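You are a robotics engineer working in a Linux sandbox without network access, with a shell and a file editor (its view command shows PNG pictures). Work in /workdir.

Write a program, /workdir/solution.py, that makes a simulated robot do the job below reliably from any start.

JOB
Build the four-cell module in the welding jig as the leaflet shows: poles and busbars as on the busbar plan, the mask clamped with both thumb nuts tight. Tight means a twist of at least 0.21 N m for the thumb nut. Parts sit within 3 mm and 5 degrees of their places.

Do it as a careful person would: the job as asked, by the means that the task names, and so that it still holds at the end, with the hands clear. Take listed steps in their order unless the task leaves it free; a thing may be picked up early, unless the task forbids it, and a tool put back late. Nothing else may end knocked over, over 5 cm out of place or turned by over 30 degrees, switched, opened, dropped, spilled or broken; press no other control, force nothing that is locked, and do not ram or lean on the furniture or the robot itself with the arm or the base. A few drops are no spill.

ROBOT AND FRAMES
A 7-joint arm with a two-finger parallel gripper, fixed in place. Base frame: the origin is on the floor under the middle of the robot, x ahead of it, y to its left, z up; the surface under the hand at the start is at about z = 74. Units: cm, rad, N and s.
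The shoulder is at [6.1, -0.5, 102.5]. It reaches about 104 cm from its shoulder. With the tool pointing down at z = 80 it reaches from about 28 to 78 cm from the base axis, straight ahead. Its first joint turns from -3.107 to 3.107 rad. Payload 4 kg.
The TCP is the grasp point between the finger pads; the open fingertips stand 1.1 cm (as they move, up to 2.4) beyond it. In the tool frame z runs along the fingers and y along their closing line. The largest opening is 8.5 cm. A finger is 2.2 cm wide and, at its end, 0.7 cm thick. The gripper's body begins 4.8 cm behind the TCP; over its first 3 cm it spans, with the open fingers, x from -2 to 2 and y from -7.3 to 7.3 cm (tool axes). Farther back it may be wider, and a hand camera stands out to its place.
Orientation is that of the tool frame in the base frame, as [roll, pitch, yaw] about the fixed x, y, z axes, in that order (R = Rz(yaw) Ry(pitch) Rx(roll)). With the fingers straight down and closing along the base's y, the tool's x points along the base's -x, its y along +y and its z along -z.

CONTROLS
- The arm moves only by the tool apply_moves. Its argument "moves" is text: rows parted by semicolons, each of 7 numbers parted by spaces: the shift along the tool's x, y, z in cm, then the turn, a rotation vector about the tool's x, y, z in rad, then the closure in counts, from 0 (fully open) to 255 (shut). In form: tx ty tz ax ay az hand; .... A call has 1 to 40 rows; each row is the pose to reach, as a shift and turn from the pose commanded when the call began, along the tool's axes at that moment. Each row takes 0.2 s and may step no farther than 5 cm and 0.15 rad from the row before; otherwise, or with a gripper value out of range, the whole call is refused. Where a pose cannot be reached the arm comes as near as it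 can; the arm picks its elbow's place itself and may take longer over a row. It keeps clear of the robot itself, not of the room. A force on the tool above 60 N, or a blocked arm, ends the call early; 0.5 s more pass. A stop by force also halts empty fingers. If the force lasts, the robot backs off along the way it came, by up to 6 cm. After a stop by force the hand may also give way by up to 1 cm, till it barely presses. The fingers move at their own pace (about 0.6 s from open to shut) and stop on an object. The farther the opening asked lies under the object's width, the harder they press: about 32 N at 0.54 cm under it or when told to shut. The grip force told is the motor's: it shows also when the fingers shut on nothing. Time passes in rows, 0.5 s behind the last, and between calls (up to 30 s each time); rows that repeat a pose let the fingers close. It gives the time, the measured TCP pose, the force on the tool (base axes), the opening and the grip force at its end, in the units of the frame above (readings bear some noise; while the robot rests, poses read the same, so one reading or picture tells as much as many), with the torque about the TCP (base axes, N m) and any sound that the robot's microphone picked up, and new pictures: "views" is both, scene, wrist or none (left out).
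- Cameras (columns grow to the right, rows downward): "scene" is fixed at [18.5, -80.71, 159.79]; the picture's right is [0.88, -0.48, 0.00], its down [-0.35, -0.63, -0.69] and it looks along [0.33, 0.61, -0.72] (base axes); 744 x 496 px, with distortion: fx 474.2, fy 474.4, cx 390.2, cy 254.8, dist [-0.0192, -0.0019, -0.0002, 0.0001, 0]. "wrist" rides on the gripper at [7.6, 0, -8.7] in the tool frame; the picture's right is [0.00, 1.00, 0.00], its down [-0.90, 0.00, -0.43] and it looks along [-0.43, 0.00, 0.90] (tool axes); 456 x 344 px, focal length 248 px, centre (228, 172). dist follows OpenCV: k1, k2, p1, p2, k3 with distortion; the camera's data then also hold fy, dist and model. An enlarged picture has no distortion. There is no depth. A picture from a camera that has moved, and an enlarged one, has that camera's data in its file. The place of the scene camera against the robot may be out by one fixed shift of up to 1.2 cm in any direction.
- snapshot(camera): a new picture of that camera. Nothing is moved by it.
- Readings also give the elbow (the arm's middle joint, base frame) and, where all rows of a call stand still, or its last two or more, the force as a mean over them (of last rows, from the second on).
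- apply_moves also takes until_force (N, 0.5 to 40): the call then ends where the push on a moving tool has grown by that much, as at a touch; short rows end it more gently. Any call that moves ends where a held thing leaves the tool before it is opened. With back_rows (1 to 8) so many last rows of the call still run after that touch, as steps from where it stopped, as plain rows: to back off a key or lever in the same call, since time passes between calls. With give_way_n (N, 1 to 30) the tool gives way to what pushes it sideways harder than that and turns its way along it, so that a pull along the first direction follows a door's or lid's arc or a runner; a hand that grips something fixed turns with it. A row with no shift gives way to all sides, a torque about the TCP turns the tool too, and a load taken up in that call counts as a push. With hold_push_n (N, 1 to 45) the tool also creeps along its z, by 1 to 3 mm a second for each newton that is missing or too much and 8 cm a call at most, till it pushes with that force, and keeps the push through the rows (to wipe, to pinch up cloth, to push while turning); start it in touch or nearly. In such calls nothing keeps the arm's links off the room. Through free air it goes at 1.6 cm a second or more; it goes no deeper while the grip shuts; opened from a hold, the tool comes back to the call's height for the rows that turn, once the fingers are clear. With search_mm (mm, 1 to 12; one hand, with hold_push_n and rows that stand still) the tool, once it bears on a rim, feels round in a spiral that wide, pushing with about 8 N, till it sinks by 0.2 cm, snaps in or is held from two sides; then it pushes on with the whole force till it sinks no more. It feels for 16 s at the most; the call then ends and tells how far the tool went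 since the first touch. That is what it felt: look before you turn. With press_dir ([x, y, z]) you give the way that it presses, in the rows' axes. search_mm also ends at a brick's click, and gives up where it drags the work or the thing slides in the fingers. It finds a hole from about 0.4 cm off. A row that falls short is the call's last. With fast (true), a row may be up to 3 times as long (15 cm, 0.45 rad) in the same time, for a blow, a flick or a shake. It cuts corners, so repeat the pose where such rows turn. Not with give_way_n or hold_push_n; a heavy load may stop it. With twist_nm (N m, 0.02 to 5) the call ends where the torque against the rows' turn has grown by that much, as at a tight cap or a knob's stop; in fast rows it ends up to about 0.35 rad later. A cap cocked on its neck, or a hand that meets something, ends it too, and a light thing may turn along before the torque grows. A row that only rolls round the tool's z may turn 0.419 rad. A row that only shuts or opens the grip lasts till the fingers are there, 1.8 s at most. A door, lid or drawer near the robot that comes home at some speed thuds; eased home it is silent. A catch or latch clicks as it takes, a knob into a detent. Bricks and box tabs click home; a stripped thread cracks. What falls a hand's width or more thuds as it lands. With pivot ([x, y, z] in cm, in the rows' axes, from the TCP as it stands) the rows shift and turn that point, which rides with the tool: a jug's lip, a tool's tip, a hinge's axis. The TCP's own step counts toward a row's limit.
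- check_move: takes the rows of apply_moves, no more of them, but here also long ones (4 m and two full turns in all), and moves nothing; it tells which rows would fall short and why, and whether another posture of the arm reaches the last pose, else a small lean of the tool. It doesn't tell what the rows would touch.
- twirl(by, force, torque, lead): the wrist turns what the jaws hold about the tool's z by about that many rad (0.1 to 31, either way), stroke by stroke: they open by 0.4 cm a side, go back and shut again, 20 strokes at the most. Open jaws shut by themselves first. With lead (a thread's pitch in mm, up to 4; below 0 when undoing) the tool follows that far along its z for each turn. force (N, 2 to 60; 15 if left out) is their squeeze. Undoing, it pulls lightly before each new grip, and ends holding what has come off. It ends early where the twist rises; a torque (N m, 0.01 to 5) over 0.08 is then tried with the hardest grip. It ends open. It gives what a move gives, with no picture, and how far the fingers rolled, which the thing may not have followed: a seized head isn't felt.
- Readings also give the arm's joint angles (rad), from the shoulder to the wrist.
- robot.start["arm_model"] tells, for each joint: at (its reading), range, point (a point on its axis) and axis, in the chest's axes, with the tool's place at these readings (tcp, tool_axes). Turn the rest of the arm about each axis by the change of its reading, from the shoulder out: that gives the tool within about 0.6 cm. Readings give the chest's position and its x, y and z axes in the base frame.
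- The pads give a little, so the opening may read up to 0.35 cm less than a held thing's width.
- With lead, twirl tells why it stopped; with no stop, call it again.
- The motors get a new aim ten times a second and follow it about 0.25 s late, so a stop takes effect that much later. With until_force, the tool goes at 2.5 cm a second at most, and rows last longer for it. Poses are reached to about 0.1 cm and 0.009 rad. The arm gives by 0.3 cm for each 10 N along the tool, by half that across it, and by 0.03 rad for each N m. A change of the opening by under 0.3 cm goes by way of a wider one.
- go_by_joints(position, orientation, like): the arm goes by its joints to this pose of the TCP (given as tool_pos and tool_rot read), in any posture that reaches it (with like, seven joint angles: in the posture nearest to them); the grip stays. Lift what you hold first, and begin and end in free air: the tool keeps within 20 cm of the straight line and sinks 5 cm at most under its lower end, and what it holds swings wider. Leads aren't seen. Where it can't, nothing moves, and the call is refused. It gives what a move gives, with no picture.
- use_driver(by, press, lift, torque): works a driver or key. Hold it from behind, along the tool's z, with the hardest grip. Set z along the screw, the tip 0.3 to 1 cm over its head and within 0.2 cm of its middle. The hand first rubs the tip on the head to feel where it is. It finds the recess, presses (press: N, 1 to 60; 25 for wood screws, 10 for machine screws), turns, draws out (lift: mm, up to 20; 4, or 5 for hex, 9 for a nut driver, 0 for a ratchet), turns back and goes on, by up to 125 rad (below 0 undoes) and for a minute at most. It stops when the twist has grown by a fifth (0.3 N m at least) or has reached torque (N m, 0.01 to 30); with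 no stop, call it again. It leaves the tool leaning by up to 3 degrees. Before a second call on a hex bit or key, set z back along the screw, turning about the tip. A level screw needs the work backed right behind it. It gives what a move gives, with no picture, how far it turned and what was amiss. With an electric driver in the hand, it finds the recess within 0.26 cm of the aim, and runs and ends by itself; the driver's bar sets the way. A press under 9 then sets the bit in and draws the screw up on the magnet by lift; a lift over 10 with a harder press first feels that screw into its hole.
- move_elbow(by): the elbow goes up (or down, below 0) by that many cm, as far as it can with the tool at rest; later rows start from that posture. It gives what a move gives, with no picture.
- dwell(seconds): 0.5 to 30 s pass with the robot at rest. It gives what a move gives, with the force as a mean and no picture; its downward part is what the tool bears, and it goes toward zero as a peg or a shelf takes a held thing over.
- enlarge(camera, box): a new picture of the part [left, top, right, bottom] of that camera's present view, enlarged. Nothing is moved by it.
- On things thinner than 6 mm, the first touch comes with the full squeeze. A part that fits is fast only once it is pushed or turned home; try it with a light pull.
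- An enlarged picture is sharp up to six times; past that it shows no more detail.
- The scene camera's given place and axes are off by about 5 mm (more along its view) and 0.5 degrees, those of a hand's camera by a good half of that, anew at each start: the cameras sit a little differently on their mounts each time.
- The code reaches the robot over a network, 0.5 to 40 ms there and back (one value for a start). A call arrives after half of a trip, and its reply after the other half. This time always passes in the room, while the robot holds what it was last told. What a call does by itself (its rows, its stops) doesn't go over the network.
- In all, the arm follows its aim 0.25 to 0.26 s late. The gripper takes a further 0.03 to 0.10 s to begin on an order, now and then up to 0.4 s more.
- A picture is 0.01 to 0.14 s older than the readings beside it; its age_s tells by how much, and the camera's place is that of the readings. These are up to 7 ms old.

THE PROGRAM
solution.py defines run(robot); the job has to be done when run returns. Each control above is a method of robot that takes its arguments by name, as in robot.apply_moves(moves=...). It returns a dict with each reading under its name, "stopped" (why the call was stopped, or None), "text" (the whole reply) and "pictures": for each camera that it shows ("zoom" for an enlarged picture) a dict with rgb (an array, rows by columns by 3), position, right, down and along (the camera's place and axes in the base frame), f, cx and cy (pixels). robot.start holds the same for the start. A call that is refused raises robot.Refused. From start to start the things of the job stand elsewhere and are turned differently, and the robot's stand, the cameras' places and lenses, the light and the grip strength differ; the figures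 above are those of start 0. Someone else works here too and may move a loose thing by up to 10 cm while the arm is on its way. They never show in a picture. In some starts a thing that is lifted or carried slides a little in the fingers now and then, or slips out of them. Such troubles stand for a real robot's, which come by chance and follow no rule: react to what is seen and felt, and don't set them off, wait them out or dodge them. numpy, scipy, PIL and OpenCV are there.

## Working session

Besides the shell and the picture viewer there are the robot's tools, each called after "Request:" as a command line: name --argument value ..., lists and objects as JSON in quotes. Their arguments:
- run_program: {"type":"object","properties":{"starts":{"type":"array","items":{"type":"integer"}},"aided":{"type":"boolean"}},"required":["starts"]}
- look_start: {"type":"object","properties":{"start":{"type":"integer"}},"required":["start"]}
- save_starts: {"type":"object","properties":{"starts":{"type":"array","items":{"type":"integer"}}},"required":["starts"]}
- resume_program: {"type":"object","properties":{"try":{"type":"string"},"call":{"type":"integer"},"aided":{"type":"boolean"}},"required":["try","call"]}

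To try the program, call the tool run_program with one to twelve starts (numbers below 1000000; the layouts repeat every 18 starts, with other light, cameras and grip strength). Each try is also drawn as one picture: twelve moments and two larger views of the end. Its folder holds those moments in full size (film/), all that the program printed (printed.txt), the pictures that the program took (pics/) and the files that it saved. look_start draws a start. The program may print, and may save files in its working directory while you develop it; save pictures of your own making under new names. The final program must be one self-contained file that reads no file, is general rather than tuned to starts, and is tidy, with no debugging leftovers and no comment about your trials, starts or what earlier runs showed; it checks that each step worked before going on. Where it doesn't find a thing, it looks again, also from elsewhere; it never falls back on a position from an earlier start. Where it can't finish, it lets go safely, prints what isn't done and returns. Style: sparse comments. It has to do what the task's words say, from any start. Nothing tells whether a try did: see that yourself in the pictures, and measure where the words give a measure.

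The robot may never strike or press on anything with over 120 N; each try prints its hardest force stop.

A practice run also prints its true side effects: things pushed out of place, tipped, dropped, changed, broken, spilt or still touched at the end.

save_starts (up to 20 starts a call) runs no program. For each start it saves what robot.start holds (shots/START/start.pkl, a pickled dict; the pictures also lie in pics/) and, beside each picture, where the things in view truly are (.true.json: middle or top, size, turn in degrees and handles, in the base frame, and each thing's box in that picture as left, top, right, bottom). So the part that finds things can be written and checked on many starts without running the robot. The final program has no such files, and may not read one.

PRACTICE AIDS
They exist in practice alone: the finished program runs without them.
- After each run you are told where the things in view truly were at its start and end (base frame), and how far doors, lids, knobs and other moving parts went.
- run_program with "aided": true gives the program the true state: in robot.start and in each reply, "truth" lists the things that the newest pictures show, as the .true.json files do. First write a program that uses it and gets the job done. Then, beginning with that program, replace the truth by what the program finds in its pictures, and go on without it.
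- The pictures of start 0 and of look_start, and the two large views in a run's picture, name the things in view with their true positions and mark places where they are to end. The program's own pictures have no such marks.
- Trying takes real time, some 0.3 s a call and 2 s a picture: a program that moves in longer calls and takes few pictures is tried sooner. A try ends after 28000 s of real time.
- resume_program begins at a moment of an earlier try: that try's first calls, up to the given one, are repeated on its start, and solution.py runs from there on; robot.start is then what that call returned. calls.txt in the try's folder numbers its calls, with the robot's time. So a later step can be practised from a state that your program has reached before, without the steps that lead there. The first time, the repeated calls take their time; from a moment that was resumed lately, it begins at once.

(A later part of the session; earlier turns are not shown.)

```bash
cd /workdir/dev; cat g_move.py h_plan.py
```

```text
# ---------------------------------------------------------------- moving about and looking

CRUISE, BERTH = 19.0, 3.5


class Mover:
    """Takes the hand across the table, clear of what stands there, and keeps the bench up to date."""

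    def __init__(self, robot):
        self.robot, self.arm, self.bench = robot, Arm(robot), Bench()
        self.held = self.leads = None
        self.setbacks = 0

    def room(self, poses, opening, held=None, but=None, cap=3.0):
        """The gap that the hand and what it holds leave at each of the poses."""
        scene = self.bench.scene(but)
        gaps = clearance(hand_shape(opening, True), poses, scene, cap)
        return gaps if held is None else np.minimum(gaps, clearance(held.shape, poses @ held.T, scene, cap))

    def way_up(self, T, opening, held=None, but=None):
        """A path from T to the height at which the hand crosses the table, or None."""
        low = lowest(hand_shape(opening, True), T)
        if held is not None:
            low = min(low, lowest(held.shape, T @ held.T))
        rise = self.bench.ground + CRUISE - low
        if rise <= 0:
            return [T]
        inward = -self.arm.outward(T[:3, 3])
        ways = [[rise * EZ]] + [[min(first, rise) * EZ, rise * EZ + back * inward]
                                for back in (4, 8, 13, 18) for first in (12, 7, 3, 0.5)]
        ways.insert(5, [rise * T[:3, 2] / min(T[2, 2], -0.5)])
        ways += [[rise * EZ + back * inward] for back in (6, 12, -6)]
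        best, best_gap = None, -0.15
        for way in ways:
            path = [T] + [shifted(T, shift) for shift in way]
            if all(self.arm.reaches(P) for P in path[1:]):
                poses = dense(path)
                gaps = self.room(poses, opening, held, but)
                wanted = np.minimum(gaps[0] + 0.08 * np.arange(len(poses)), 1.2)
                if np.all(gaps >= wanted - 0.05):
                    return path
                if gaps.min() - min(gaps[0], 0.3) > best_gap:
                    best, best_gap = path, gaps.min() - min(gaps[0], 0.3)
        return best

    def check_hold(self):
        held = self.held
        if held is not None and (self.arm.width < 0.6 * held.reading - 0.05 or "left" in (self.arm.reply["stopped"] or "")):
            self.held = None
            raise Trouble("the %s slipped out of the fingers" % held.shape.name, apply(self.arm.aim @ held.T, held.shape.middle))

    def go(self, path, speed=3.5, **options):
        """Follows a path; anything but the touch that was asked for is trouble."""
        done = self.arm.follow(path, speed, **options)
        self.check_hold()
        if not done and not options:
            reason = self.arm.reply["stopped"]
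            if reason:
                self.arm.follow([T for T in self.arm.trail[::-1] if gap(T, self.arm.aim)[0] < 8], 1.0)
            raise Trouble("the arm was stopped: %s" % (reason or "out of reach"))
        return done

    def untwist(self):
        """Lifts the hand well clear, as far as the joints allow, and restores the arm's usual posture."""
        arm, ground = self.arm, self.bench.ground
        up = self.way_up(arm.aim, arm.width, self.held) or [arm.aim]
        arm.follow(up + [shifted(up[-1], 6 * EZ)] * arm.reaches(shifted(up[-1], 6 * EZ)))
        out = unit(arm.outward(arm.aim[:3, 3]) * [1, 0.5, 0] + 0.5 * EX)
        arm.untwist(arm.shoulder * [1, 1, 0] + 42 * out + (ground + 42) * EZ)
        self.check_hold()

    def crossing(self, up, down, bows, wanted):
        """The route from one path to the end of another, by the first bow that leaves the wanted gap, and its gap."""
        arm, routes = self.arm, []
        spin = arm.present_spin()
        spin += wrap(arm.spin(up[-1]) - spin)
        for bow in bows:
            path = arm.arc(up[-1], down[-1], spin, arm.spin(down[-1]), bow)
            least = self.room(np.array(path), arm.width, self.held, cap=wanted).min()
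            routes.append((up[1:] + path + down[-2::-1], least - 2 * (not all(map(arm.reaches, path[:-1])))))
            if routes[-1][1] >= wanted:
                break
        return max(routes, key=lambda route: round(route[1], 1))

    def until_clear(self, path):
        """The beginning of a path, up to where the hand and what it holds are well clear of everything."""
        poses = dense(path)
        clear = self.room(poses, self.arm.width, self.held, cap=BERTH + 1) > BERTH + 0.3
        return list(poses[:np.argmax(clear) + 1]) if clear.any() else path

    def travel(self, T, low=False):
        """Crosses the table to T; low, by a direct way if there is one, so that what is held has less far to fall."""
        arm = self.arm
        if arm.twisted():
            self.untwist()
        up, down = (self.way_up(P, arm.width, self.held) for P in (arm.aim, T))
        if down is None:
            raise Trouble("there is no free way to the place")
        up, least = up or [arm.aim, backed(arm.aim, 10)], 0
        if low:
            path, least = self.crossing(self.until_clear(up), self.until_clear(down), ((0, 0), (0, 3), (0, 6), (0, 10)), BERTH)
        if least < BERTH:
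            path, least = self.crossing(up, down, ((0, 0), (0, 4), (-6, 2), (-6, 8), (6, 4), (-14, 6), (-14, 14)), 1.8)
        if least < -1.7:
            raise Trouble("there is no free way across the table")
        self.go(path, 3.5 if self.held is None or self.held.firm else 1.5)

    def picture(self, target=None, radius=None):
        """The wrist camera's whole view, or the part of it round a point."""
        if target is None:
            return View(self.robot.snapshot(camera="wrist")["pictures"]["wrist"], self.arm.width)
        whole = self.robot.start["pictures"]["wrist"]
        size = np.array(whole["rgb"].shape[1::-1])
        local = apply(inv(self.arm.measured() @ CAMERA_MOUNT @ View.fix), target)
        half = np.clip(radius / local[2] * whole["f"] / size[1], 1 / 12, 0.5) * size
        centre = np.clip(local[:2] / local[2] * whole["f"] + size / 2, half, size - half)
        box = np.round(np.r_[centre - half, centre + half]).astype(int).tolist()
        return View(self.robot.enlarge(camera="wrist", box=box)["pictures"]["zoom"], self.arm.width)

    def viewpoint(self, target, distance, spin, slant=(0, 0)):
        """A tool pose from which the camera looks at the target; slant leans the tool outward and to the left."""
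        out = self.arm.outward(target)
        for farther, more in itertools.product((0, 5, 10), (0, 0.2, -0.2, 0.4, 0.6)):
            z = unit(-EZ + (slant[0] + more) * out + slant[1] * np.cross(EZ, out))
            T = self.arm.with_spin(target - 18 * z, z, spin)
            T = shifted(T, target - apply(T @ CAMERA_MOUNT, (distance + farther) * unit([0, -0.12, 1])))
            if self.arm.allows(T, 0.5) and self.room(T[None], MAX_OPENING)[0] > 2.5 and self.way_up(T, MAX_OPENING):
                return T
        return None

    def look_round(self, target, distance, stations, shots):
        """Pictures from several sides; a station is (spin, slant) and a shot is (point, radius)."""
        if abs(stations[0][0] - self.arm.present_spin()) > abs(stations[-1][0] - self.arm.present_spin()):
            stations = stations[::-1]
        views = []
        for spin, slant in stations:
            T = self.viewpoint(target, distance, spin, slant)
            if T is not None:
                self.travel(T)
                self.arm.rest()
                views += [self.picture(*shot) for shot in shots]
        return views

    def survey(self, radius=46, turn=0.0):
        """Pictures of the whole table, in two sweeps that look opposite ways."""
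        arm = self.arm
        sweeps = [[(angle, PI / 2 + turn) for angle in (1.0, 0.6, 0.15, -0.3, -0.75)],
                  [(angle, -PI / 2 + turn) for angle in (-1.15, -0.7, -0.25, 0.2, 0.65)]]
        views = []
        for angle, spin in sum(sweeps[::-1] if arm.present_spin() < 0 else sweeps, []):
            centre = np.r_[arm.shoulder[:2], self.bench.ground + 39]
            poses = np.array([arm.with_spin(centre + radius * heading(share * angle), -EZ, spin) for share in (1, 0.85, 0.7)])
            self.travel(poses[np.argmax(np.minimum(self.room(poses, MAX_OPENING), 1))])
            views.append(self.picture())
        return views

    def calibrate(self, overview):
        """Fixes the jig's place and the camera's seat on the hand from close views of the jig."""
        bench = self.bench
        middle = apply(bench.jig.T, [-0.5, 0, 4])
        stations = [(-2.2, (0.3, 0)), (-1.3, (0, 0.4)), (-0.4, (-0.15, -0.3)), (0.4, (0.45, 0)), (1.3, (0, -0.4)),
                    (2.2, (0, 0.25))]
        views = self.look_round(middle, 29, stations, [(middle, 12)])
        bench.align([bench.jig, bench.tray, bench.rack], views + overview, (1.2, 0.7, 0.4, 0.2, 0.12, 0.1),
                    LEVEL + [0, 0, 0.3, 0, 0, 0], 0.54)
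        bench.table.T[2, 3] = bench.jig.T[2, 3] - 1.2
        bench.tray.T[2, 3] = bench.rack.T[2, 3] = bench.ground + 0.8

    def look_again(self, place, distance=30, reach=28):
        """Looks at a part of the table from all round, forgets what has gone and finds what is missing."""
        bench = self.bench
        self.arm.set_opening(MAX_OPENING)
        middle = np.r_[place[:2], bench.ground + 4]
        stations = [(-2.2, (0.3, 0)), (-0.8, (0, 0.25)), (0.8, (0, -0.25)), (2.2, (0.1, 0))]
        views = self.look_round(middle, distance, stations, [(), (middle, 10)])
        if not views:
            return
        whole, close = views[::2], views[1::2]
        bench.review_signs(whole)
        for body in [body for body in bench.loose if np.linalg.norm((body.middle - middle)[:2]) < 16]:
            bench.review(close if body.shape in SMALL else whole, [body])
        for tumbled in (False, True):
            bench.find_parts([shape for shape in STOCK if shape not in SMALL], whole, middle, 14, tumbled, 4)
            bench.find_parts(SMALL, close, middle, 14, tumbled, 4)
            if reach > 14:
                bench.find_parts(STOCK, whole, middle, reach, tumbled, 4)

    def search_table(self):
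        """Looks for missing parts all over the table, from high up."""
        bench = self.bench
        self.arm.set_opening(MAX_OPENING)
        views = self.survey(52, 0.5)
        bench.review_signs(views)
        bench.review(views, [body for body in bench.loose if body.shape not in SMALL])
        for tumbled in (False, True):
            bench.find_parts(STOCK, views, tumbled=tumbled, beyond=4)

    def hunt(self, shape):
        """Looks for a lost part where it was last seen, where it is kept, from high up, and patch by patch."""
        bench = self.bench
        if not self.leads:
            seen = [doubt.middle for doubt in bench.doubts if doubt.shape is shape]
            patches = [patch for step in (20, 17) for patch in bench.places(step, beyond=-4)]
            self.leads = iter(seen[:-3:-1] + [bench.holder(shape).middle, None] + patches)
        for place in self.leads:
            if place is None:
                self.search_table()
            else:
                self.look_again(place, 26, 14)
            if any(body.shape is shape for body in bench.loose):
                return

    def take_stock(self):
        bench = self.bench
        self.arm.set_opening(MAX_OPENING)
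        views = self.survey(turn=0.2 * self.setbacks)
        bench.find_fixtures(views)
        bench.find_parts([CELL, PLATE], views)
        self.calibrate(views)
        bench.find_parts([COVER, MASK, NUT], views)
        for holder, place, shapes in ((bench.rack, [6, -5, 5], [SEPARATOR]), (bench.tray, [-6.5, 0, 0.7], BUSBARS)):
            middle = apply(holder.T, place)
            close = self.look_round(middle, 27, [(-1.4, (0, 0)), (0.1, (0.25, 0)), (1.5, (0, 0))], [(middle, 13)])
            bench.find_parts(shapes, close, middle, 13)
        bench.find_parts([CELL, PLATE, COVER, MASK], views, tumbled=True)
        for holder in (bench.rack, bench.tray):
            if holder in map(bench.holder, bench.lacking(STOCK)):
                self.look_again(holder.middle)
        if bench.lacking(STOCK):
            self.search_table()


# ---------------------------------------------------------------- choosing a grip

Grip = collections.namedtuple("Grip", "T width rough", defaults=[False])
Pick = collections.namedtuple("Pick", "grip opening run merit squeeze", defaults=[MAX_OPENING])

# The grip in which a part is fitted: the fingertips' height on it, the closing direction and the width.
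FITTING = {CELL: (7.6, EY, 5.4), PLATE: (7.6, EY, 6.2), SEPARATOR: (7.6, EX, 0.3), COVER: (-0.15, EY, 5.4),
           MASK: (0.8, EY, 5.4), NUT: (0.3, EY, 2.72), LINK: (0.12, EY, 1.8), RED_BAR: (0.12, EY, 1.8),
           BLACK_BAR: (0.12, EY, 1.8)}
NUT_HEAD = 1.14 * EZ
MAX_LEAN, EASY_LEAN = 1.1, 1.0
# How far a part that is set down keeps from other things: by choice, and at a pinch.
MARGINS = (2.0, 0.9)


def make_grip(tip, approach, closing, width):
    return Grip(pose(tip - tip_reach(width) * approach, axes(approach, closing)), width)


@functools.cache
def fitting_grips(shape):
    height, closing, width = FITTING[shape]
    turns = np.arange(0, 2 * PI - 0.01, PI / 12 if shape is NUT else PI)
    shifts = (0, 1.5, -1.5, 3, -3) if shape in (COVER, MASK) else (0,)
    slants = (0, 0.2, -0.2, 0.4, -0.4) if shape in (PLATE, COVER, MASK) else (0,)
    heights = (height, 0) if shape is COVER else (height,)
    grips = [make_grip(np.array([x, 0, z + 1.1 * abs(slant)]) + 1.5 * slant * EX * (shape is PLATE),
                       np.sin(slant) * EX - np.cos(slant) * EZ, rot(turn * EZ) @ closing, width)
             for turn, x, z, slant in itertools.product(turns, shifts, heights, slants)]
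    if shape is SEPARATOR:
        # One that has fallen over is taken by its long edges, with the hand aslant.
        for face, side, slant, beyond in itertools.product((EX, -EX), (EY, -EY), (0.75, 0.95), (0.2, 0.8)):
            tip = 8.8 * EZ + (beyond - 1.1 * np.sin(slant)) * face
            grips.append(make_grip(tip, np.cos(slant) * face - np.sin(slant) * EZ, side, 6.2))
    return grips


@functools.cache
def turning_grips(shape):
    """Grips from all sides, for a part that has to be set down anew before it can be fitted."""
    size = shape.high - shape.low
    if shape is NUT:
        holds = [(heading(angle), size[0], NUT_HEAD) for angle in np.arange(0, PI, PI / 12)]
        holds.append((EZ, size[2], 0.84 * EZ))
    elif shape in BUSBARS:
        holds = [(EX, size[0], 0.1 * EZ), (EY, size[1], 0.45 * EZ), (EZ, size[2], 0.55 * EZ)]
        holds += [(EY, size[1], np.array([x, 0, 0.1])) for x in (0.6, -0.6)]
    elif shape in (COVER, MASK):
        holds = [(EY, size[1], np.array([x, 0, shape.blocks[0, 2]])) for x in (0, 3, -3, 6, -6)]
    else:
        holds = [(axis, axis @ size, height * EZ) for axis in (EX, EY) for height in (8.6, 7.0, 5.5, 3.5)]
    grips = []
    for (closing, width, centre), side, beyond in itertools.product(holds, (1, -1), (1.2, 0.7, 0.2, -0.1, -0.5)):
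        for angle in np.arange(0, 2 * PI - 0.01, PI / 16):
            approach = rot(angle * closing) @ (EX if closing[2] else -EZ)
            if beyond > -0.2 or np.abs(approach).max() < 0.9 and shape.radius > 5:
                grips.append(make_grip(centre + beyond * approach, approach, side * closing, width))
    if shape in BUSBARS:
        for y, slant, side in itertools.product((0, 0.5, -0.5, 0.9, -0.9), np.arange(-5, 6) * PI / 16, (1, -1)):
            tip = np.array([0, y, 0.27 + 1.1 * abs(np.sin(slant))])
            if y * np.sign(slant) > 1.1 * abs(np.sin(slant)) - 0.75:
                grips.append(make_grip(tip, np.sin(slant) * EY - np.cos(slant) * EZ, side * EX, 0.89))
    return grips


@functools.cache
def skew_grips(shape):
    """Grips on two opposite edges of a part that lies flat and is too far off for the hand to stand square."""
    if shape is SEPARATOR:
        return []
    centre, half = shape.blocks[0, :3], shape.blocks[0, 3:6]
    along, through = (EX, EZ) if shape in (COVER, MASK) else (EZ, EX)
    grips = []
    for skew, slant, shift, face in itertools.product((0.12, -0.12, 0.2, -0.2, 0.27, -0.27, 0.34, -0.34),
                                                      np.arange(-3, 4) * 0.2, np.arange(-2, 3) * 0.25, (1, -1)):
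        closing, inward = (rot(skew * along) @ axis for axis in (EY, face * through))
        edge = np.sign(closing) * half * (1 - along)
        upper = -edge * np.sign(face * through @ edge) @ inward
        for bite, side in itertools.product((0.9, 0.5), (1, -1)):
            width = 2 * edge @ closing - max(-2 * upper - bite, 0) * np.tan(abs(skew))
            tip = centre + shift * half * along + (upper + bite - 1.1 * abs(np.sin(slant))) * inward
            grips.append(make_grip(tip, np.cos(slant) * inward + np.sin(slant) * along, side * closing, width))
    return grips


@functools.cache
def rough_grips(shape):
    """Grips at any angle round a small part, which turns as the fingers shut on it."""
    grips = []
    for (_, closing, approach), beyond in itertools.product(Rotation.random(2500, 0).as_matrix(), (0.9, 0.5, 0.2)):
        width = 2.9 if shape is NUT else np.ptp(shape.corners @ closing)
        grips.append(make_grip(shape.middle + beyond * approach, approach, closing, width)._replace(rough=True))
    return grips


def rests(shape):
    """The ways in which a part may be left on the table, the most useful first."""
    if shape is SEPARATOR:
        return [ON_FACE, ON_FACE.T]
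    if shape in (CELL, PLATE):
        return [UPRIGHT, ON_FACE, ON_FACE.T, ON_EDGE, ON_EDGE.T]
    if shape in BUSBARS:
        # Left aslant on one end, a busbar settles flat.
        return [rot(slant * EY) for slant in (0, 0.6, -0.6, 1.0, -1.0)] + [ON_EDGE, ON_EDGE.T]
    return [UPRIGHT, INVERTED] if shape is MASK else [UPRIGHT, ON_EDGE, ON_EDGE.T]


def can_leave(shape, grip, rest, most=MAX_LEAN):
    """Whether a part in this grip can be left on the table that way up, with the hand leaning by no more than most."""
    P, fall = pose(rotation=rest), 0.9 if shape in BUSBARS else 0.3
    return lean(P @ grip.T) < most and lowest(hand_shape(grip.width, True), P @ grip.T) > lowest(shape, P) - fall


@functools.cache
def righting_grips(shape, upness):
    """The grips in which a part can be left more nearly upright than it is."""
    better = [rest for rest in rests(shape) if rest[2, 2] > upness + 0.05]
    return [grip for grip in turning_grips(shape) if any(can_leave(shape, grip, rest, EASY_LEAN) for rest in better)]


# A mask that lies upside down is lifted by one end till it hangs, and then swings between the pads by so much.
END_GRIPS = [make_grip(np.array([x, 0, 1.82]), EZ, side, 5.4) for x in (9, -9) for side in (EY, -EY)]
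HANG, SWING = 24.0, 2.3


def swung(grip, angle):
    """What an end grip becomes when the mask's far end swings away from the hand."""
    pivot = apply(grip.T, (tip_reach(grip.width) - 0.4) * EZ)
    return Grip(turned(grip.T, angle * unit(np.cross(pivot[0] * EX, grip.T[:3, 2])), pivot), grip.width)


class Planner(Mover):
    """Decides how a part is gripped and where it is carried to."""

    def __init__(self, robot):
        super().__init__(robot)
        self.failed = []

    def rated(self, body, grip):
        """The pick with this grip on the body where it is, or None."""
        T = body.T @ grip.T
        if lean(T) > MAX_LEAN or not self.arm.allows(T, 0.3) or self.room(T[None], grip.width, but=body)[0] < -0.08:
            return None
        if body.shape is not NUT and clearance(hand_shape(grip.width + 0.15, True), T, [body])[0] < 0:
            return None
        depth = tip_reach(grip.width) - lowest(body.shape, inv(grip.T))
        run = min(depth, 4.5) + 1.2
        poses = np.array([backed(T, d) for d in np.arange(0.25, run + 0.5, 0.75)])
        options = []
        for spare in (2.2, 1.5, 1.0, 0.6):
            opening = min(grip.width + spare, MAX_OPENING)
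            options.append((min(self.room(poses, opening, but=body).min(), (opening - grip.width) / 2), opening))
        play, opening = max(options, key=lambda option: round(option[0], 1))
        if play < 0.05 or not self.arm.reaches(poses[-1]):
            return None
        off_centre = np.linalg.norm(apply(inv(grip.T), body.shape.middle)[:2])
        bite, skew = min(depth, 2.5), np.arccos(min(np.abs(grip.T[:3, 1]).max(), 1))
        if body.shape is NUT:
            # The round head is lost as soon as its widest line slides off the pads.
            reserve = tip_reach(grip.width) - apply(inv(grip.T), NUT_HEAD)[2] + 0.54 * np.abs(grip.T[2, 1:3]).sum()
            bite, skew = 3 * min(reserve, 1.3) - 1.5, 0
        failures = sum(np.dot(gap(T, other), (1, 5)) < 3 for other in self.failed)
        return Pick(grip, opening, run, 2 * min(play, 0.7) + 0.5 * bite - 0.12 * off_centre - 3 * skew
                    - 0.1 * abs(self.arm.spin(T)) - lean(T) ** 2 - 0.6 * failures)

    def picks(self, body, grips):
        """The picks that these grips allow; setbacks shuffle their merits, so that another one gets tried."""
        luck = np.random.default_rng(self.setbacks).normal(size=len(grips)) * 0.12 * min(self.setbacks, 2.5)
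        picks = [(self.rated(body, grip), bonus) for grip, bonus in zip(grips, luck)]
        return [pick._replace(merit=pick.merit + bonus) for pick, bonus in picks if pick is not None]

    def feasible(self, body, pick):
        T = body.T @ pick.grip.T
        return (self.way_up(backed(T, pick.run), pick.opening) is not None
                and self.way_up(T, pick.grip.width, Body(body.shape, inv(pick.grip.T)), body) is not None)

    def leads_on(self, body, P):
        """Whether the body, if it were left at P, could be gripped to be fitted or to be turned a better way up."""
        P = self.settled(body.shape, P)
        if P[2, 2] > 0.9 or body.shape is SEPARATOR:
            grips = fitting_grips(body.shape)
        elif body.shape is MASK:
            grips = END_GRIPS
        else:
            grips = [grip for grip in righting_grips(body.shape, round(P[2, 2], 1)) if lean(P @ grip.T) < EASY_LEAN]
        T, body.T = body.T, P
        picks = (self.rated(body, grip) for grip in grips)
        result = any(pick is not None and self.feasible(body, pick)
                     and (grips is not END_GRIPS or self.place_to_lay(body, pick, MARGINS[1]) is not None) for pick in picks)
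        body.T = T
        return result

    def free_spots(self, body, margin):
        """Bare places on the table within easy reach, the roomiest first; the smaller the margin, the more."""
        bench = self.bench
        places = bench.places(1 + margin)
        places = places[bench.inset(places) > 2 + 3 * margin]
        reach = np.linalg.norm(places - self.arm.shoulder[:2], axis=1)
        points = np.column_stack([places, np.full(len(places), bench.ground + 0.4)])
        others = [other for other in bench.scene(body) if other is not bench.table]
        free = clearance(DOT, placed(DOT, points, UPRIGHT), others, 10)
        score = free - 0.25 * np.maximum(np.abs(reach - 51) - 7, 0) - 0.08 * np.linalg.norm(points - body.middle, axis=1)
        score -= 0.4 * np.maximum(places[:, 1] - bench.border[:, 1].max() + 22, 0)
        score[(free < 2 + margin) | (reach > 68) | (reach < 28)] = -np.inf
        spots = []
        while len(spots) < 32 / margin ** 2 and np.isfinite(score.max()):
            spots.append(points[np.argmax(score)] - 0.4 * EZ)
            score[np.linalg.norm(points - spots[-1], axis=1) < 4 * margin] = -np.inf
        return np.reshape(spots, (-1, 3))

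    def resting_poses(self, body, rest, margin):
        """The poses in which the body could lie on the table that way up, the best placed first."""
        shape, bench, spots = body.shape, self.bench, self.free_spots(body, margin)
        yaws = Rotation.from_rotvec(np.arange(0, 2 * PI, PI / 8)[:, None] * EZ).as_matrix()
        poses = placed(shape, np.repeat(spots, len(yaws), 0), np.tile(yaws @ rest, (len(spots), 1, 1)))
        poses[:, 2, 3] = bench.ground - lowest(shape, pose(rotation=rest))
        corners = shape.corners @ poses[:, :2, :3].transpose(0, 2, 1) + poses[:, None, :2, 3]
        inset = bench.inset(corners.reshape(-1, 2)).reshape(-1, 8).min(1)
        others = [other for other in bench.scene(body) if other is not bench.table]
        return poses[(inset > 1.5 * margin) & (clearance(shape, poses, others) > margin)]

    def resting_place(self, body, grip, poses, margin, dead_ends):
        """The best of these poses in which the part can be left from this grip, or None.

        Poses that lead nowhere are noted in the set dead_ends; with None for it, any pose will do.
        """
        bench, arm, held = self.bench, self.arm, Body(body.shape, inv(grip.T))
        if not len(poses):
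            return None
        others = [other for other in bench.scene(body) if other is not bench.table]
        hand = hand_shape(min(grip.width + 1.5, MAX_OPENING), True)
        for distance in (0, 1.5, 3, 5):
            poses = poses[clearance(hand, poses @ backed(grip.T, distance), others, 2) > 0.75 * margin]
        options = [(2 * rank / len(poses) + 0.2 * abs(arm.spin(T)) + arm.outward(P[:3, 3]) @ (P[:3, 2] - T[:3, 2]), rank)
                   for rank, (P, T) in enumerate(zip(poses, poses @ grip.T)) if arm.allows(T, margin)]
        for P in (poses[rank] for _, rank in sorted(options)[:60]):
            if P.tobytes() not in (dead_ends or ()) and self.way_up(shifted(P @ grip.T, 0.4 * EZ), grip.width, held, body):
                if dead_ends is None or self.leads_on(body, P):
                    return P
                dead_ends.add(P.tobytes())
        return None

    def place_to_lay(self, body, pick, margin):
        """Where the mask, hanging by one end from this grip, can be laid over to lie the right way up; or None."""
        if not self.feasible(body, pick) or not self.arm.reaches(shifted(body.T @ pick.grip.T, HANG * EZ)):
            return None
        grip = swung(pick.grip, SWING)
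        poses = self.resting_poses(body, UPRIGHT, margin)
        tools = [pose(apply(P, -0.5 * grip.T[0, 3] * EX), (P @ grip.T)[:3, :3]) for P in poses]
        fine = [all(self.arm.allows(shifted(T, height * EZ), 1) for height in (HANG - 5, HANG + CRUISE)) for T in tools]
        return self.resting_place(body, grip, poses[np.array(fine, bool)], margin, set())

    def settled(self, shape, P):
        """The pose that a part takes when it is let go at P, just above the table."""
        P = levelled(P) if shape in BUSBARS and P[2, 2] > 0.4 else P
        return shifted(P, (self.bench.ground - lowest(shape, P)) * EZ)

    def shift(self, body, picks, rest, dead_ends):
        """The best of the picks in which the body can be left that way up, and the place for it; or None."""
        ranked = sorted((lean(pose(rotation=rest) @ pick.grip.T) ** 2 - pick.merit, i) for i, pick in enumerate(picks)
                        if can_leave(body.shape, pick.grip, rest))
        options = [(cost - 0.25 * margin, i, margin) for margin in MARGINS for cost, i in ranked[:int(30 * margin)]]
        poses = functools.cache(functools.partial(self.resting_poses, body, rest))
        for _, i, margin in sorted(options):
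            if self.feasible(body, picks[i]):
                place = self.resting_place(body, picks[i].grip, poses(margin), margin, dead_ends)
                if place is not None:
                    return picks[i], place
        return None

    def seat_merit(self, seat, grip, body):
        """How well a seat suits a grip: the camera sees most from the side of the jig's middle. None if not at all."""
        T = seat @ grip.T
        if not self.arm.allows(T) or lean(T) > MAX_LEAN or self.room(T[None], grip.width, but=body)[0] < -0.2:
            return None
        toward = (self.bench.jig.T[:3, 3] - T[:3, 3]) @ T[:3, 0]
        return np.clip(0.1 * toward, -0.6, 0.6) - 2 * max(abs(self.arm.spin(T)) - 2.0, 0) - 5 * lean(T)

    def plan(self, body, seats):
        """How to take the body: the pick, and the seat or else the resting place that it is carried to."""
        options = [(pick, seat, self.seat_merit(seat, pick.grip, body))
                   for pick in self.picks(body, fitting_grips(body.shape)) for seat in seats]
        options = [(pick.merit + merit_, pick, seat) for pick, seat, merit_ in options if merit_ is not None]
        for _, pick, seat in sorted(options, key=lambda option: -option[0])[:40]:
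            if self.feasible(body, pick):
                return pick, seat, True
        if body.shape is MASK and body.T[2, 2] < -0.99 and lowest(MASK, body.T) < self.bench.ground + 0.4:
            for margin, pick in itertools.product(MARGINS, self.picks(body, END_GRIPS)):
                place = self.place_to_lay(body, pick, margin)
                if place is not None:
                    return pick._replace(squeeze=0.25), place, False
        # Failing a direct way, it is left any better way up, or moved to a bare place just as it lies.
        better = [rest for rest in rests(body.shape) if rest[2, 2] > body.T[2, 2] + 0.3]
        for grips in (turning_grips, rough_grips if body.shape in SMALL else skew_grips):
            picks = self.picks(body, grips(body.shape))
            for ways, choosy in ((rests(body.shape), True), (better, False), ([body.T[:3, :3]], True)):
                for rest in ways:
                    found = self.shift(body, picks, rest, set() if choosy else None)
                    if found:
                        return *found, False
        raise Trouble("the %s cannot be gripped where it is" % body.shape.name, body.middle)

    def grippable(self, body, seats):
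        try:
            return bool(self.plan(body, seats))
        except Trouble:
            return False
```

```bash
cd /workdir/dev; cat i_handle.py j_job.py
```

```text
# ---------------------------------------------------------------- picking up and setting down

SQUARE_HOLD = np.array([0.3, 0.03, 0.1, 0.004, 0.1, 0.004])
SKEW_HOLD = np.array([0.4, 0.2, 0.4, 0.15, 0.15, 0.02])
LIFT = 2.6


class Held(Body):
    """A part in the fingers, with the pose in which it was gripped and the opening that was read then."""

    def __init__(self, shape, grip, reading):
        super().__init__(shape, inv(grip.T), True)
        self.gripped = self.anchor = self.T
        self.width, self.reading = grip.width, reading
        self.square = np.abs(self.T[1, :3]).max() > 0.998 or shape is NUT
        self.firm = self.square and np.linalg.norm(self.middle) < 6

    def likelihood(self, body, view):
        """A fit's score, less what speaks against it: parts slide downward, and seldom swing."""
        pads = (tip_reach(self.width) - 0.5) * EZ
        slide = apply(body.T @ inv(self.gripped), pads) - pads
        astray = np.linalg.norm(np.cross(slide, view.tool[2, :3])) + max(slide @ view.tool[2, :3], 0)
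        return (body.score - max(0.13, 0.8 / self.shape.radius) * astray - 0.3 * gap(body.T, self.gripped)[1]
                - 0.2 * (not between_pads(self.shape, body.T, self.width)[0]))


class Handler(Planner):
    """Picks parts up and sets them down."""

    def approach(self, T):
        """Goes straight to a pose nearby if that way is free."""
        poses = dense([self.arm.aim, T])
        gaps = self.room(poses, self.arm.width, self.held)
        turn = abs(self.arm.spin(T) - self.arm.present_spin())
        if gap(poses[0], T)[0] < 20 and turn < 0.8 and gaps.min() > min(gaps[0], gaps[-1], 1) - 0.1:
            self.go([T], 2.5)
        else:
            self.travel(T)

    def expect(self, body, views):
        if not self.bench.confirm(body, views):
            raise Trouble("the %s is no longer where it was" % body.shape.name, body.middle)

    def look_from_afar(self, body, pick):
        """Makes sure from a safe height that the body and the tall things round it are still in their places."""
        arm = self.arm
        T = backed(body.T @ pick.grip.T, pick.run)
        far = [P for P in (backed(T, d) for d in (11, 8, 5, 2)) if arm.reaches(P) and self.way_up(P, MAX_OPENING)
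               and self.room(P[None], MAX_OPENING)[0] > 1]
        if not far:
            far = [self.viewpoint(body.middle, 26, np.clip(arm.spin(T), -2.3, 2.3)), self.way_up(T, pick.opening)[-1]]
        self.travel(next(P for P in far if P is not None))
        arm.rest()
        tall = [other for other in self.bench.loose if other is not body and other.shape in (CELL, PLATE)
                and np.linalg.norm(other.middle - body.middle) < 22 and not self.setbacks]
        views = [self.picture(body.middle, body.shape.radius + 1.5)]
        self.expect(body, views)
        whole = [self.picture()] if tall else []
        for other in tall:
            if self.bench.exposure(other, whole) > 0.7:
                self.expect(other, whole)
        return views

    def close_on(self, body, pick, views):
        """Looks once more from close by, puts the fingers round the body and shuts them."""
        arm = self.arm
        arm.set_opening(pick.opening)
        self.approach(backed(body.T @ pick.grip.T, pick.run))
        arm.rest()
        close = [self.picture(body.middle, body.shape.radius + 0.5)]
        self.expect(body, close)
        self.bench.confirm(body, close + views)
        T = body.T @ pick.grip.T
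        if gap(arm.aim, T)[1] > 0.2:
            raise Trouble("the %s lies otherwise than it seemed" % body.shape.name)
        self.go([backed(T, pick.run - 0.3), T], 0.5, until_force=8)
        if gap(arm.aim, T)[0] > 0.45:
            self.go([backed(arm.aim, pick.run)], 1.0)
            raise Trouble("the fingers met something beside the %s" % body.shape.name, body.middle)
        arm.set_opening(pick.grip.width - pick.squeeze)
        if arm.width > pick.grip.width + 0.3:
            arm.rest(1.0)
        width = arm.width
        if not (0.1 if pick.grip.rough else pick.grip.width - 0.45) <= width <= pick.grip.width + 0.45:
            arm.set_opening(pick.opening)
            self.go([backed(arm.aim, pick.run)], 1.0)
            raise Trouble("the grip on the %s is %.1f cm wide" % (body.shape.name, width), body.middle)

    def take(self, body, seats):
        """Grips the body and lifts it. Returns where it is to go and whether that is its seat."""
        arm = self.arm
        pick = self.plan(body, seats)[0]
        try:
            views = self.look_from_afar(body, pick)
            pick, goal, final = self.plan(body, seats)
            self.close_on(body, pick, views)
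        except Trouble:
            self.failed.append(body.T @ pick.grip.T)
            raise
        self.bench.loose.remove(body)
        self.held = Held(body.shape, pick.grip, arm.width)
        if not self.go([shifted(arm.aim, LIFT * EZ)], 0.5, until_force=20):
            self.bench.loose.append(self.let_go())
            raise Trouble("the %s does not come free" % body.shape.name, body.middle)
        return goal, final

    def measure_hold(self, anew=False):
        """Finds the part's pose between the fingers; anew, it also allows for its having slid."""
        held, arm = self.held, self.arm
        arm.rest()
        self.check_hold()
        radius = min(held.shape.radius, 9) + (1.5 if anew else 0.6)
        view = self.picture(apply(arm.aim @ held.T, held.shape.middle), radius)
        slack, scene = SQUARE_HOLD if held.square else SKEW_HOLD, self.bench.scene()
        before, worth = held.T, functools.partial(held.likelihood, view=view)
        fit([held], [view], scene, (0.5, 0.25, 0.1), slack, [held.anchor])
        if anew or worth(held) < 0.62:
            others = [Body(held.shape, T, True) for T in slid_poses(held.shape, held.gripped, view, held.square)]
            for other in others:
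                fit([other], [view], scene, (0.4, 0.2, 0.1), slack * [1, 1, 3, 1, 1, 1])
            best = max(others, key=worth, default=held)
            if worth(best) > worth(held) + 0.05:
                held.T, held.anchor, held.score = best.T, best.T, best.score
        if held.score < 0.4:
            held.T = before
            arm.rest()
            self.check_hold()
            raise Trouble("the %s is not seen in the fingers" % held.shape.name, arm.aim[:3, 3])
        return view

    def let_go(self, run=4.0):
        """Opens the fingers and backs away from the part, which is returned as it then stands."""
        arm, held = self.arm, self.held
        body = Body(held.shape, arm.measured() @ held.T)
        poses = np.array([backed(arm.aim, d) for d in (0.3, 1, 2, 3)])
        openings = [min(held.width + spare, MAX_OPENING) for spare in (1.6, 1.1, 0.7)]
        self.held = None
        arm.set_opening(max(openings, key=lambda opening: round(min(self.room(poses, opening).min(), 0.2), 2)))
        if run:
            self.go([backed(arm.aim, run)], 0.8)
        return body

    def set_down(self, place, low=True):
        """Lowers the held part till it, or else a fingertip, touches the table."""
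        held, ground = self.held, self.bench.ground
        if lean(place @ inv(held.T)) > 2:
            return self.lay_over(place)
        self.travel(shifted(place, 4 * EZ) @ inv(held.T), low)
        try:
            self.measure_hold(True)
        except Trouble:
            if self.held is None:
                raise
        T = place @ inv(held.T)
        if not self.arm.reaches(T) or lean(T) > MAX_LEAN + 0.2:
            T = self.arm.aim
        T = shifted(T, (ground - min(lowest(held.shape, T @ held.T), lowest(hand_shape(held.width, True), T))) * EZ)
        if self.go([shifted(T, 2 * EZ), shifted(T, 0.6 * EZ)], 0.5, until_force=8):
            self.go([shifted(T, -0.6 * EZ)], 0.12, until_force=3)
        body = self.let_go(5)
        body.T = self.settled(body.shape, body.T)
        self.bench.loose.append(body)

    def lay_over(self, place):
        """Lets the loosely held mask hang, stands it on its far end and lays it over to the other side."""
        held, arm, ground = self.held, self.arm, self.bench.ground
        grip = Grip(inv(held.T), held.width)
        end = np.array([np.copysign(MASK.high[0], -grip.T[0, 3]), 0, 1.6])
        self.go([shifted(arm.aim, (HANG - LIFT) * EZ)], 0.8)
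        held.T = inv(swung(grip, 1.0).T)
        T = place @ swung(grip, SWING).T
        T = shifted(T, np.r_[apply(place, end)[:2], ground] - apply(T @ held.T, end))
        self.travel(shifted(T, 4 * EZ))
        self.go([shifted(T, -3 * EZ)], 0.25, until_force=4)
        spoke = apply(arm.aim, (tip_reach(held.width) - 0.8) * EZ) - [*apply(place, end)[:2], ground]
        length, away = np.linalg.norm(spoke), -np.sign(end[0]) * place[:3, 0]
        slopes = np.linspace(np.arcsin(spoke[2] / length), 0.18, 12)[1:]
        self.go([shifted(arm.aim, length * (np.cos(slope) * away + np.sin(slope) * EZ) - spoke) for slope in slopes], 0.5)
        self.go([shifted(arm.aim, -3 * EZ)], 0.15, until_force=5)
        self.let_go(5)
        self.bench.loose.append(Body(MASK, place))

    def put_aside(self):
        """Leaves the held part on a bare place of the table."""
        held = self.held
        body, grip = Body(held.shape, self.arm.aim @ held.T), Grip(inv(held.T), held.width)
        for rest, margin in itertools.product(rests(held.shape), MARGINS):
            if can_leave(held.shape, grip, rest):
                place = self.resting_place(body, grip, self.resting_poses(body, rest, margin), margin, set())
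                if place is not None:
                    return self.set_down(place, low=False)
        spots = self.free_spots(body, MARGINS[1])
        if not len(spots):
            raise Trouble("there is no place to put the %s down" % held.shape.name)
        T = self.arm.with_spin(spots[0], -EZ, 0)
        self.set_down(shifted(T @ held.T, (T[2, 3] - min(lowest(held.shape, T @ held.T), T[2, 3] - 2.5)) * EZ), low=False)


# ---------------------------------------------------------------- the job

# Heights above its seat at which a part enters something narrow.
GATES = {PLATE: (WALL_TOP,), SEPARATOR: (WALL_TOP,), CELL: (STACK_TOP, 9.8, WALL_TOP), COVER: (1.0, 0.4),
         LINK: (0.6,), RED_BAR: (0.6,), BLACK_BAR: (0.6,), MASK: (2.1, 0.45), NUT: (0.5,)}
NUDGES = [(0, 0), (0, 0), (0, 1), (0, -1), (1, 0), (-1, 0), (0, 2), (0, -2)]
QUARTER = rot(PI / 2 * EZ)
MASK_SEAT = BOSS_TOP + 0.15
PITCH, THREAD_START = 0.125, 0.95
SNUG, TIGHT = 0.07, 0.32
PATIENCE = 12

# The module in the order of the leaflet, in the jig's frame: x to the back, y to the left.
STEPS = (
    [(PLATE, pose([0, y, 0], QUARTER)) for y in PLATE_SEATS]
    + [(SEPARATOR, pose([0, y, 0], QUARTER)) for y in SLOT_SEATS]
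    + [(CELL, pose([0, y, 0], QUARTER.T if k % 2 else QUARTER)) for k, y in enumerate(CELL_SEATS)]
    + [(COVER, pose([0, 0, STACK_TOP], QUARTER))]
    + [(LINK, pose([x * POLE_ROW, y, BOSS_TOP], QUARTER)) for x, y in zip((1, -1, 1), SLOT_SEATS)]
    + [(shape, pose([-POLE_ROW, y, BOSS_TOP], QUARTER)) for shape, y in ((RED_BAR, 5.92), (BLACK_BAR, -5.92))]
    + [(MASK, pose([0, 0, MASK_SEAT], QUARTER))]
    + [(NUT, pose([0, y, MASK_SEAT + 1.9])) for y in POST_SEATS]
)


class Builder(Handler):
    """Fits the parts one after the other."""

    mask_down = clamped = False

    def seats(self, shape, seat):
        """The poses that count as the seat."""
        seat = self.bench.jig.T @ seat
        if shape is NUT:
            return [seat @ pose(rotation=rot(angle * EZ)) for angle in np.arange(0, 2 * PI, PI / 6)]
        return [seat] if shape is CELL else [seat, seat @ HALF_TURN]

    def sits(self, body, seats):
        apart = body.middle - apply(seats[0], body.shape.middle)
        if body.shape is NUT:
            return np.linalg.norm(apart[:2]) < 0.3 and -0.4 < apart[2] < THREAD_START + 0.25 and body.T[2, 2] > 0.98
        leeway = [0.28, 0.28, 0.45 if body.shape in BUSBARS else 0.28]
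        return np.linalg.norm(apart / leeway) < 1 and min(gap(body.T, seat)[1] for seat in seats) < 0.07

    def choose(self, shape, seats):
        """The part of this shape to be fitted next: one that is in the way, or else the handiest."""
        bench = self.bench
        if not any(body.shape is shape for body in bench.loose):
            self.hunt(shape)
        bodies = [body for body in bench.loose if body.shape is shape]
        bodies.sort(key=lambda body: np.linalg.norm(body.middle - self.arm.shoulder) - 50 * body.T[2, 2]
                    - 200 * (clearance(shape, body.T, [bench.jig] + bench.mounted)[0] < 1))
        if not bodies:
            raise Trouble("no %s is in sight" % shape.name)
        for body in bodies:
            if self.grippable(body, seats):
                return body
        if not (self.setbacks and self.make_way(bodies[0], seats)) and self.setbacks % 3 == 2:
            bench.forget(bodies[0])
            raise Trouble("what seemed a %s cannot be gripped" % shape.name)
        return bodies[0]

    def make_way(self, body, seats):
        """Moves aside a part that keeps the fingers from the body, if there is one."""
        loose = self.bench.loose
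        for other in [other for other in loose if other is not body and clearance(body.shape, body.T, [other], 9)[0] < 9]:
            loose.remove(other)
            hinders = self.grippable(body, seats)
            loose.append(other)
            if hinders and self.grippable(other, []):
                self.set_down(self.take(other, [])[0])
                return True
        return False

    def fetch(self, shape, seats):
        """Ends with such a part in the grip that it is fitted in; returns its seat."""
        body = self.choose(shape, seats)
        for _ in range(5):
            goal, final = self.take(body, seats)
            if final:
                return goal
            self.set_down(goal)
            body = self.bench.loose[-1]
        raise Trouble("the %s could not be set upright" % shape.name, body.middle)

    def height(self, seat):
        return (self.arm.measured() @ self.held.T)[2, 3] - seat[2, 3]

    def line_up(self, goal):
        """Brings the held part to a pose close by, checking in pictures."""
        corners = np.array([self.held.shape.low, self.held.shape.high * [1, 1, 0]])
        T = goal @ inv(self.held.T)
        for _ in range(2):
            self.go([T], 0.8)
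            view = self.measure_hold()
            if np.abs(apply(view.tool @ self.held.T, corners) - apply(goal, corners))[:, :2].max() < 0.09:
                break
            T = goal @ inv(self.held.T) @ blend(np.eye(4), inv(view.tool) @ self.arm.aim, 0.4)
        else:
            self.go([T], 0.8)

    def hover(self, seat):
        """Carries the part to just above its seat."""
        held = self.held
        self.travel(shifted(seat, (GATES[held.shape][0] + 3.5) * EZ) @ inv(held.T), low=True)
        self.measure_hold(True)
        T = seat @ inv(held.T)
        if not self.arm.allows(T) or self.room(T[None], held.width)[0] < -0.35 or lean(T) > 0.1 and held.shape is NUT:
            raise Trouble("the %s sits askew in the fingers" % held.shape.name)

    def lower(self, seat, firmness):
        """Lowers the part, slowly where it is narrow, till something bears it."""
        for gate in GATES[self.held.shape] + (0,):
            for level, speed, force in ((gate + 0.35, 0.5, 9), (gate - 0.45, 0.12, 5)):
                drop = self.height(seat) - level
                if drop > 0.2 and not self.go([shifted(self.arm.aim, -drop * EZ)], speed, until_force=force * firmness):
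                    return

    def give_way(self):
        """Moves with a push from the side, if there is one."""
        push = self.arm.rest() * [1, 1, 0]
        if np.linalg.norm(push) < 1.2:
            return False
        give = 0.015 + 0.0003 * np.sum(self.held.T[:3, 3] ** 2)
        self.go([shifted(self.arm.aim, 0.3 * EZ + unit(push) * min(give * np.linalg.norm(push), 0.2))], 0.3)
        return True

    def insert(self, seat):
        shape = self.held.shape
        level, stops = GATES[shape][0] + 0.4, []
        for attempt, nudge in enumerate(NUDGES):
            self.line_up(shifted(seat, np.r_[0.12 * np.array(nudge), level]))
            for _ in range(4):
                self.lower(seat, 1 + 0.15 * attempt)
                if self.height(seat) > 0.15:
                    self.measure_hold()
                level = self.height(seat) + 0.5
                if level < 0.7:
                    return
                if not self.give_way():
                    # Twice at one height past the last narrow place is the seat: the part has slid in the fingers.
                    stops.append(self.arm.aim[2, 3])
                    past = level < GATES[shape][-1] - 1.5 or shape in BUSBARS and level < 0.85
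                    if past and np.ptp(stops[-2:]) < 0.15 < len(stops) - 1:
                        return
                    break
            self.go([shifted(self.arm.aim, (level - self.height(seat)) * EZ)], 0.5)
        self.go([shifted(self.arm.aim, (GATES[shape][0] + 1 - level) * EZ)], 0.6)
        raise Trouble("the %s does not go in" % shape.name, seat[:3, 3])

    def feel_stud(self, seat):
        """Makes sure that the stud is in the held nut, which then cannot be moved sideways."""
        arm = self.arm
        for _ in range(2):
            T = shifted(arm.aim, 0.08 * EZ)
            free = self.go([T, shifted(T, 0.4 * T[:3, 1])], 0.08, until_force=3.5)
            self.go([T], 0.2)
            if not free:
                self.held.T = self.held.anchor = inv(T) @ seat
                return
            if arm.send([T] * 3, hold_push_n=6, search_mm=6):
                break
        self.go([shifted(arm.aim, 1.5 * EZ)], 0.4)
        raise Trouble("the thumb nut does not find its stud")

    def best_fit(self, body, views, favour):
        """The body as the views show it, at its seat or near it; a pose that counts as seated is favoured so much."""
        scene = self.bench.scene(body)
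        tries = [Body(body.shape, T) for T in [body.seat] + [shifted(body.T, rise * EZ) for rise in (0, 0.35, 0.7)]]
        fit(tries[:1], views, scene, (0.25, 0.15, 0.1), np.array([0.1, 0.1, 0.02, 0.01, 0.01, 0.02]))
        for other in tries[1:]:
            fit([other], views, scene, (0.4, 0.2, 0.1), np.array([0.3, 0.3, 0.3, 0.1, 0.1, 0.1]))
        return max(tries, key=lambda other: other.score + favour * self.sits(other, [body.seat]))

    def inspect(self, body):
        """Checks from two sides that the body sits in its seat, and that others of its kind are still in theirs."""
        bench, arm, shape = self.bench, self.arm, body.shape
        top = apply(body.seat, (shape.high[2] - 1) * EZ)
        arm.rest()
        near = np.linalg.norm(arm.aim[:3, 3] - top) < 9 and lean(arm.aim) < 1
        views = [self.picture(top, min(shape.radius, 9) + 0.6)] if near else []
        middle, spin = np.r_[bench.jig.T[:2, 3], top[2]], np.clip(arm.present_spin(), -2.2, 2.2)
        stations = [(spin - np.copysign(2.2, spin), (0, 0)), (spin, (0, 0))][:2 - len(views)]
        views += self.look_round((middle + top) / 2, 23, stations, [(middle, 9.5)])
        seen = self.best_fit(body, views, 0.1)
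        if seen.score < max(0.52 - 0.06 * self.setbacks, 0.3):
            raise Trouble("the %s is not seen in its seat" % shape.name, top)
        if not self.sits(seen, [body.seat]):
            body.T = seen.T
            raise Trouble("the %s is not down in its seat" % shape.name, top if self.setbacks else None)
        if shape is CELL and redness(seen.T @ HALF_TURN, views) > redness(seen.T, views) + 0.15:
            body.T = seen.T @ HALF_TURN
            raise Trouble("the cell's poles are the wrong way round")
        kin = [other for other in bench.mounted if other.shape is shape or {other.shape, shape} <= set(BUSBARS)]
        bench.mount(body)
        for other in kin:
            seen = self.best_fit(other, views, 0.15)
            if seen.evidence > 10 and (seen.score < 0.35 or not self.sits(seen, [other.seat])):
                bench.mounted.remove(other)
                bench.loose.append(other)
                raise Trouble("a fitted %s has left its seat" % other.shape.name, other.middle)

    def reach_for(self, nut):
        """Puts the open fingers round a nut that is on its stud."""
        arm = self.arm
        position = nut.middle - NUT.middle + fitting_grips(NUT)[0].T[:3, 3]
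        T = pose(position, axes(-EZ, arm.aim[:3, 1]))
        if gap(arm.aim, T)[0] < 0.25 and arm.width > 3.5:
            return
        arm.set_opening(4.4)
        if np.linalg.norm((arm.aim[:3, 3] - position)[:2]) > 0.6:
            self.go([backed(arm.aim, 3)], 0.8)
            T = arm.with_spin(position, -EZ, 0)
            self.travel(backed(T, 3))
        if not self.go([T], 0.5, until_force=8) and gap(arm.aim, T)[0] > 0.4:
            self.go([backed(arm.aim, 3)], 1.0)
            raise Trouble("the fingers met something beside the thumb nut", nut.middle)

    def nut_gap(self, nut, seat):
        """Measures how far the nut between the open fingers stands above the mask."""
        self.arm.rest()
        view = self.picture(nut.middle, 2.8)
        tries = [Body(NUT, pose([*seat[:2, 3], nut.middle[2] - NUT.middle[2] - drop])) for drop in (0, 0.3, 0.6, -0.3)]
        for body in tries:
            fit([body], [view], self.bench.scene(nut), (0.3, 0.15, 0.1), np.array([0.03, 0.03, 0.5, 0.02, 0.02, 1e-3]))
        best = max(tries, key=lambda body: body.score)
        if best.score < 0.45 or not self.sits(best, [seat]):
            self.go([backed(self.arm.aim, 4)], 0.8)
            raise Trouble("the thumb nut is not seen on its stud", nut.middle)
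        nut.T, nut.score = pose([*seat[:2, 3], best.T[2, 3]]), best.score
        return nut.T[2, 3] - seat[2, 3]

    def run_down(self, nut, seat):
        """Screws the nut down till it is just short of the mask, which one nut alone would tip."""
        height = start = self.nut_gap(nut, seat)
        for count in range(7):
            if height < 0.34:
                return
            if count >= 2 and height > start - 0.15:
                break
            self.reach_for(nut)
            turn, snug = self.arm.twirl(min((height - 0.22) / PITCH * 2 * PI, 15.7), SNUG, PITCH)
            nut.T[2, 3] -= turn / (2 * PI) * PITCH / 2
            height = self.nut_gap(nut, seat)
            if snug and height < 0.5:
                return
            if snug:
                self.arm.twirl(-3, TIGHT, PITCH)
        self.go([backed(self.arm.aim, 4)], 0.8)
        nut.caught = height < THREAD_START - 0.25
        raise Trouble("the thumb nut does not run down its stud", nut.middle)

    def tighten(self, torque):
        """Turns the nut between the fingers till the torque is met, a little less where they slip; returns how far."""
        total = 0
        for share in (1, 0.92, 0.85, 0.8):
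            turn, met = self.arm.twirl(15.7, share * torque, PITCH)
            total += turn
            if met:
                return total
        self.go([backed(self.arm.aim, 4)], 0.8)
        raise Trouble("a thumb nut does not get tight")

    def clamp(self):
        """Brings the mask down level, then tightens the nuts by turns, as each one eases the other."""
        nuts = self.bench.mounted[-2:]
        if not self.mask_down:
            self.reach_for(nuts[1])
            self.tighten(SNUG)
            self.arm.twirl(-4, TIGHT, PITCH)
            self.mask_down = True
        turns = []
        for nut in nuts * 3:
            nut.T[2, 3] = nut.seat[2, 3] + 0.1 * (len(turns) < 2)
            self.reach_for(nut)
            turns.append(self.tighten(TIGHT))
            if len(turns) > 2 and max(turns[-2:]) < 1.5:
                break
        self.clamped = True
        self.go([backed(self.arm.aim, 3)], 0.8)

    def pending(self):
        """The numbers of the steps that are still to be done."""
        return sorted(set(range(len(STEPS))) - {body.step for body in self.bench.mounted})

    def do_step(self, step):
        bench, (shape, seat) = self.bench, STEPS[step]
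        seats = self.seats(shape, seat)
        there = [body for body in bench.loose if body.shape is shape and self.sits(body, seats)]
        if there and getattr(there[0], "caught", True):
            body = there[0]
            seat = min(seats, key=lambda seat: gap(seat, body.T)[1])
            if shape is NUT:
                self.reach_for(body)
        else:
            seat = self.fetch(shape, seats)
            self.hover(seat)
            goal = shifted(seat, THREAD_START * EZ * (shape is NUT))
            self.insert(goal)
            if shape is NUT:
                self.feel_stud(goal)
            body = self.let_go(0 if shape is NUT else 4)
            bench.loose.append(body)
        body.step, body.seat = step, seat
        if shape is NUT:
            self.run_down(body, seat)
            bench.mount(body)
        else:
            self.inspect(body)

    def recover(self, trouble):
        if self.held is not None:
            self.put_aside()
        if trouble.place is not None:
            self.look_again(trouble.place)
            if self.bench.lacking(STOCK) and self.setbacks == 1:
                self.search_table()

    def build(self):
        surveyed, trouble = False, None
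        while not self.clamped and self.setbacks < PATIENCE:
            try:
                if trouble is not None:
                    self.recover(trouble)
                if not surveyed:
                    self.take_stock()
                    surveyed = True
                elif self.pending():
                    self.do_step(self.pending()[0])
                else:
                    self.clamp()
                self.setbacks, self.leads, trouble = 0, None, None
            except Trouble as setback:
                print("Setback: %s." % setback)
                self.setbacks, trouble = self.setbacks + 1, setback

    def withdraw(self):
        """Puts down whatever is held and takes the hand clear."""
        for _ in range(3):
            try:
                if self.held is not None:
                    self.put_aside()
                up = self.way_up(self.arm.aim, self.arm.width) or [self.arm.aim]
                self.go(up + [backed(up[-1], 5)] * self.arm.reaches(backed(up[-1], 5)))
                return
            except Trouble as setback:
                print("Setback: %s." % setback)


def run(robot):
    builder = Builder(robot)
    builder.build()
    builder.withdraw()
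    if builder.clamped:
        print("The module is built and both thumb nuts are tight.")
    else:
        left = collections.Counter(STEPS[step][0].name for step in builder.pending())
        print("Not done:", ", ".join(["fitting %d x %s" % (count, name) for name, count in left.items()]
                                     + ["tightening the thumb nuts"]))
```

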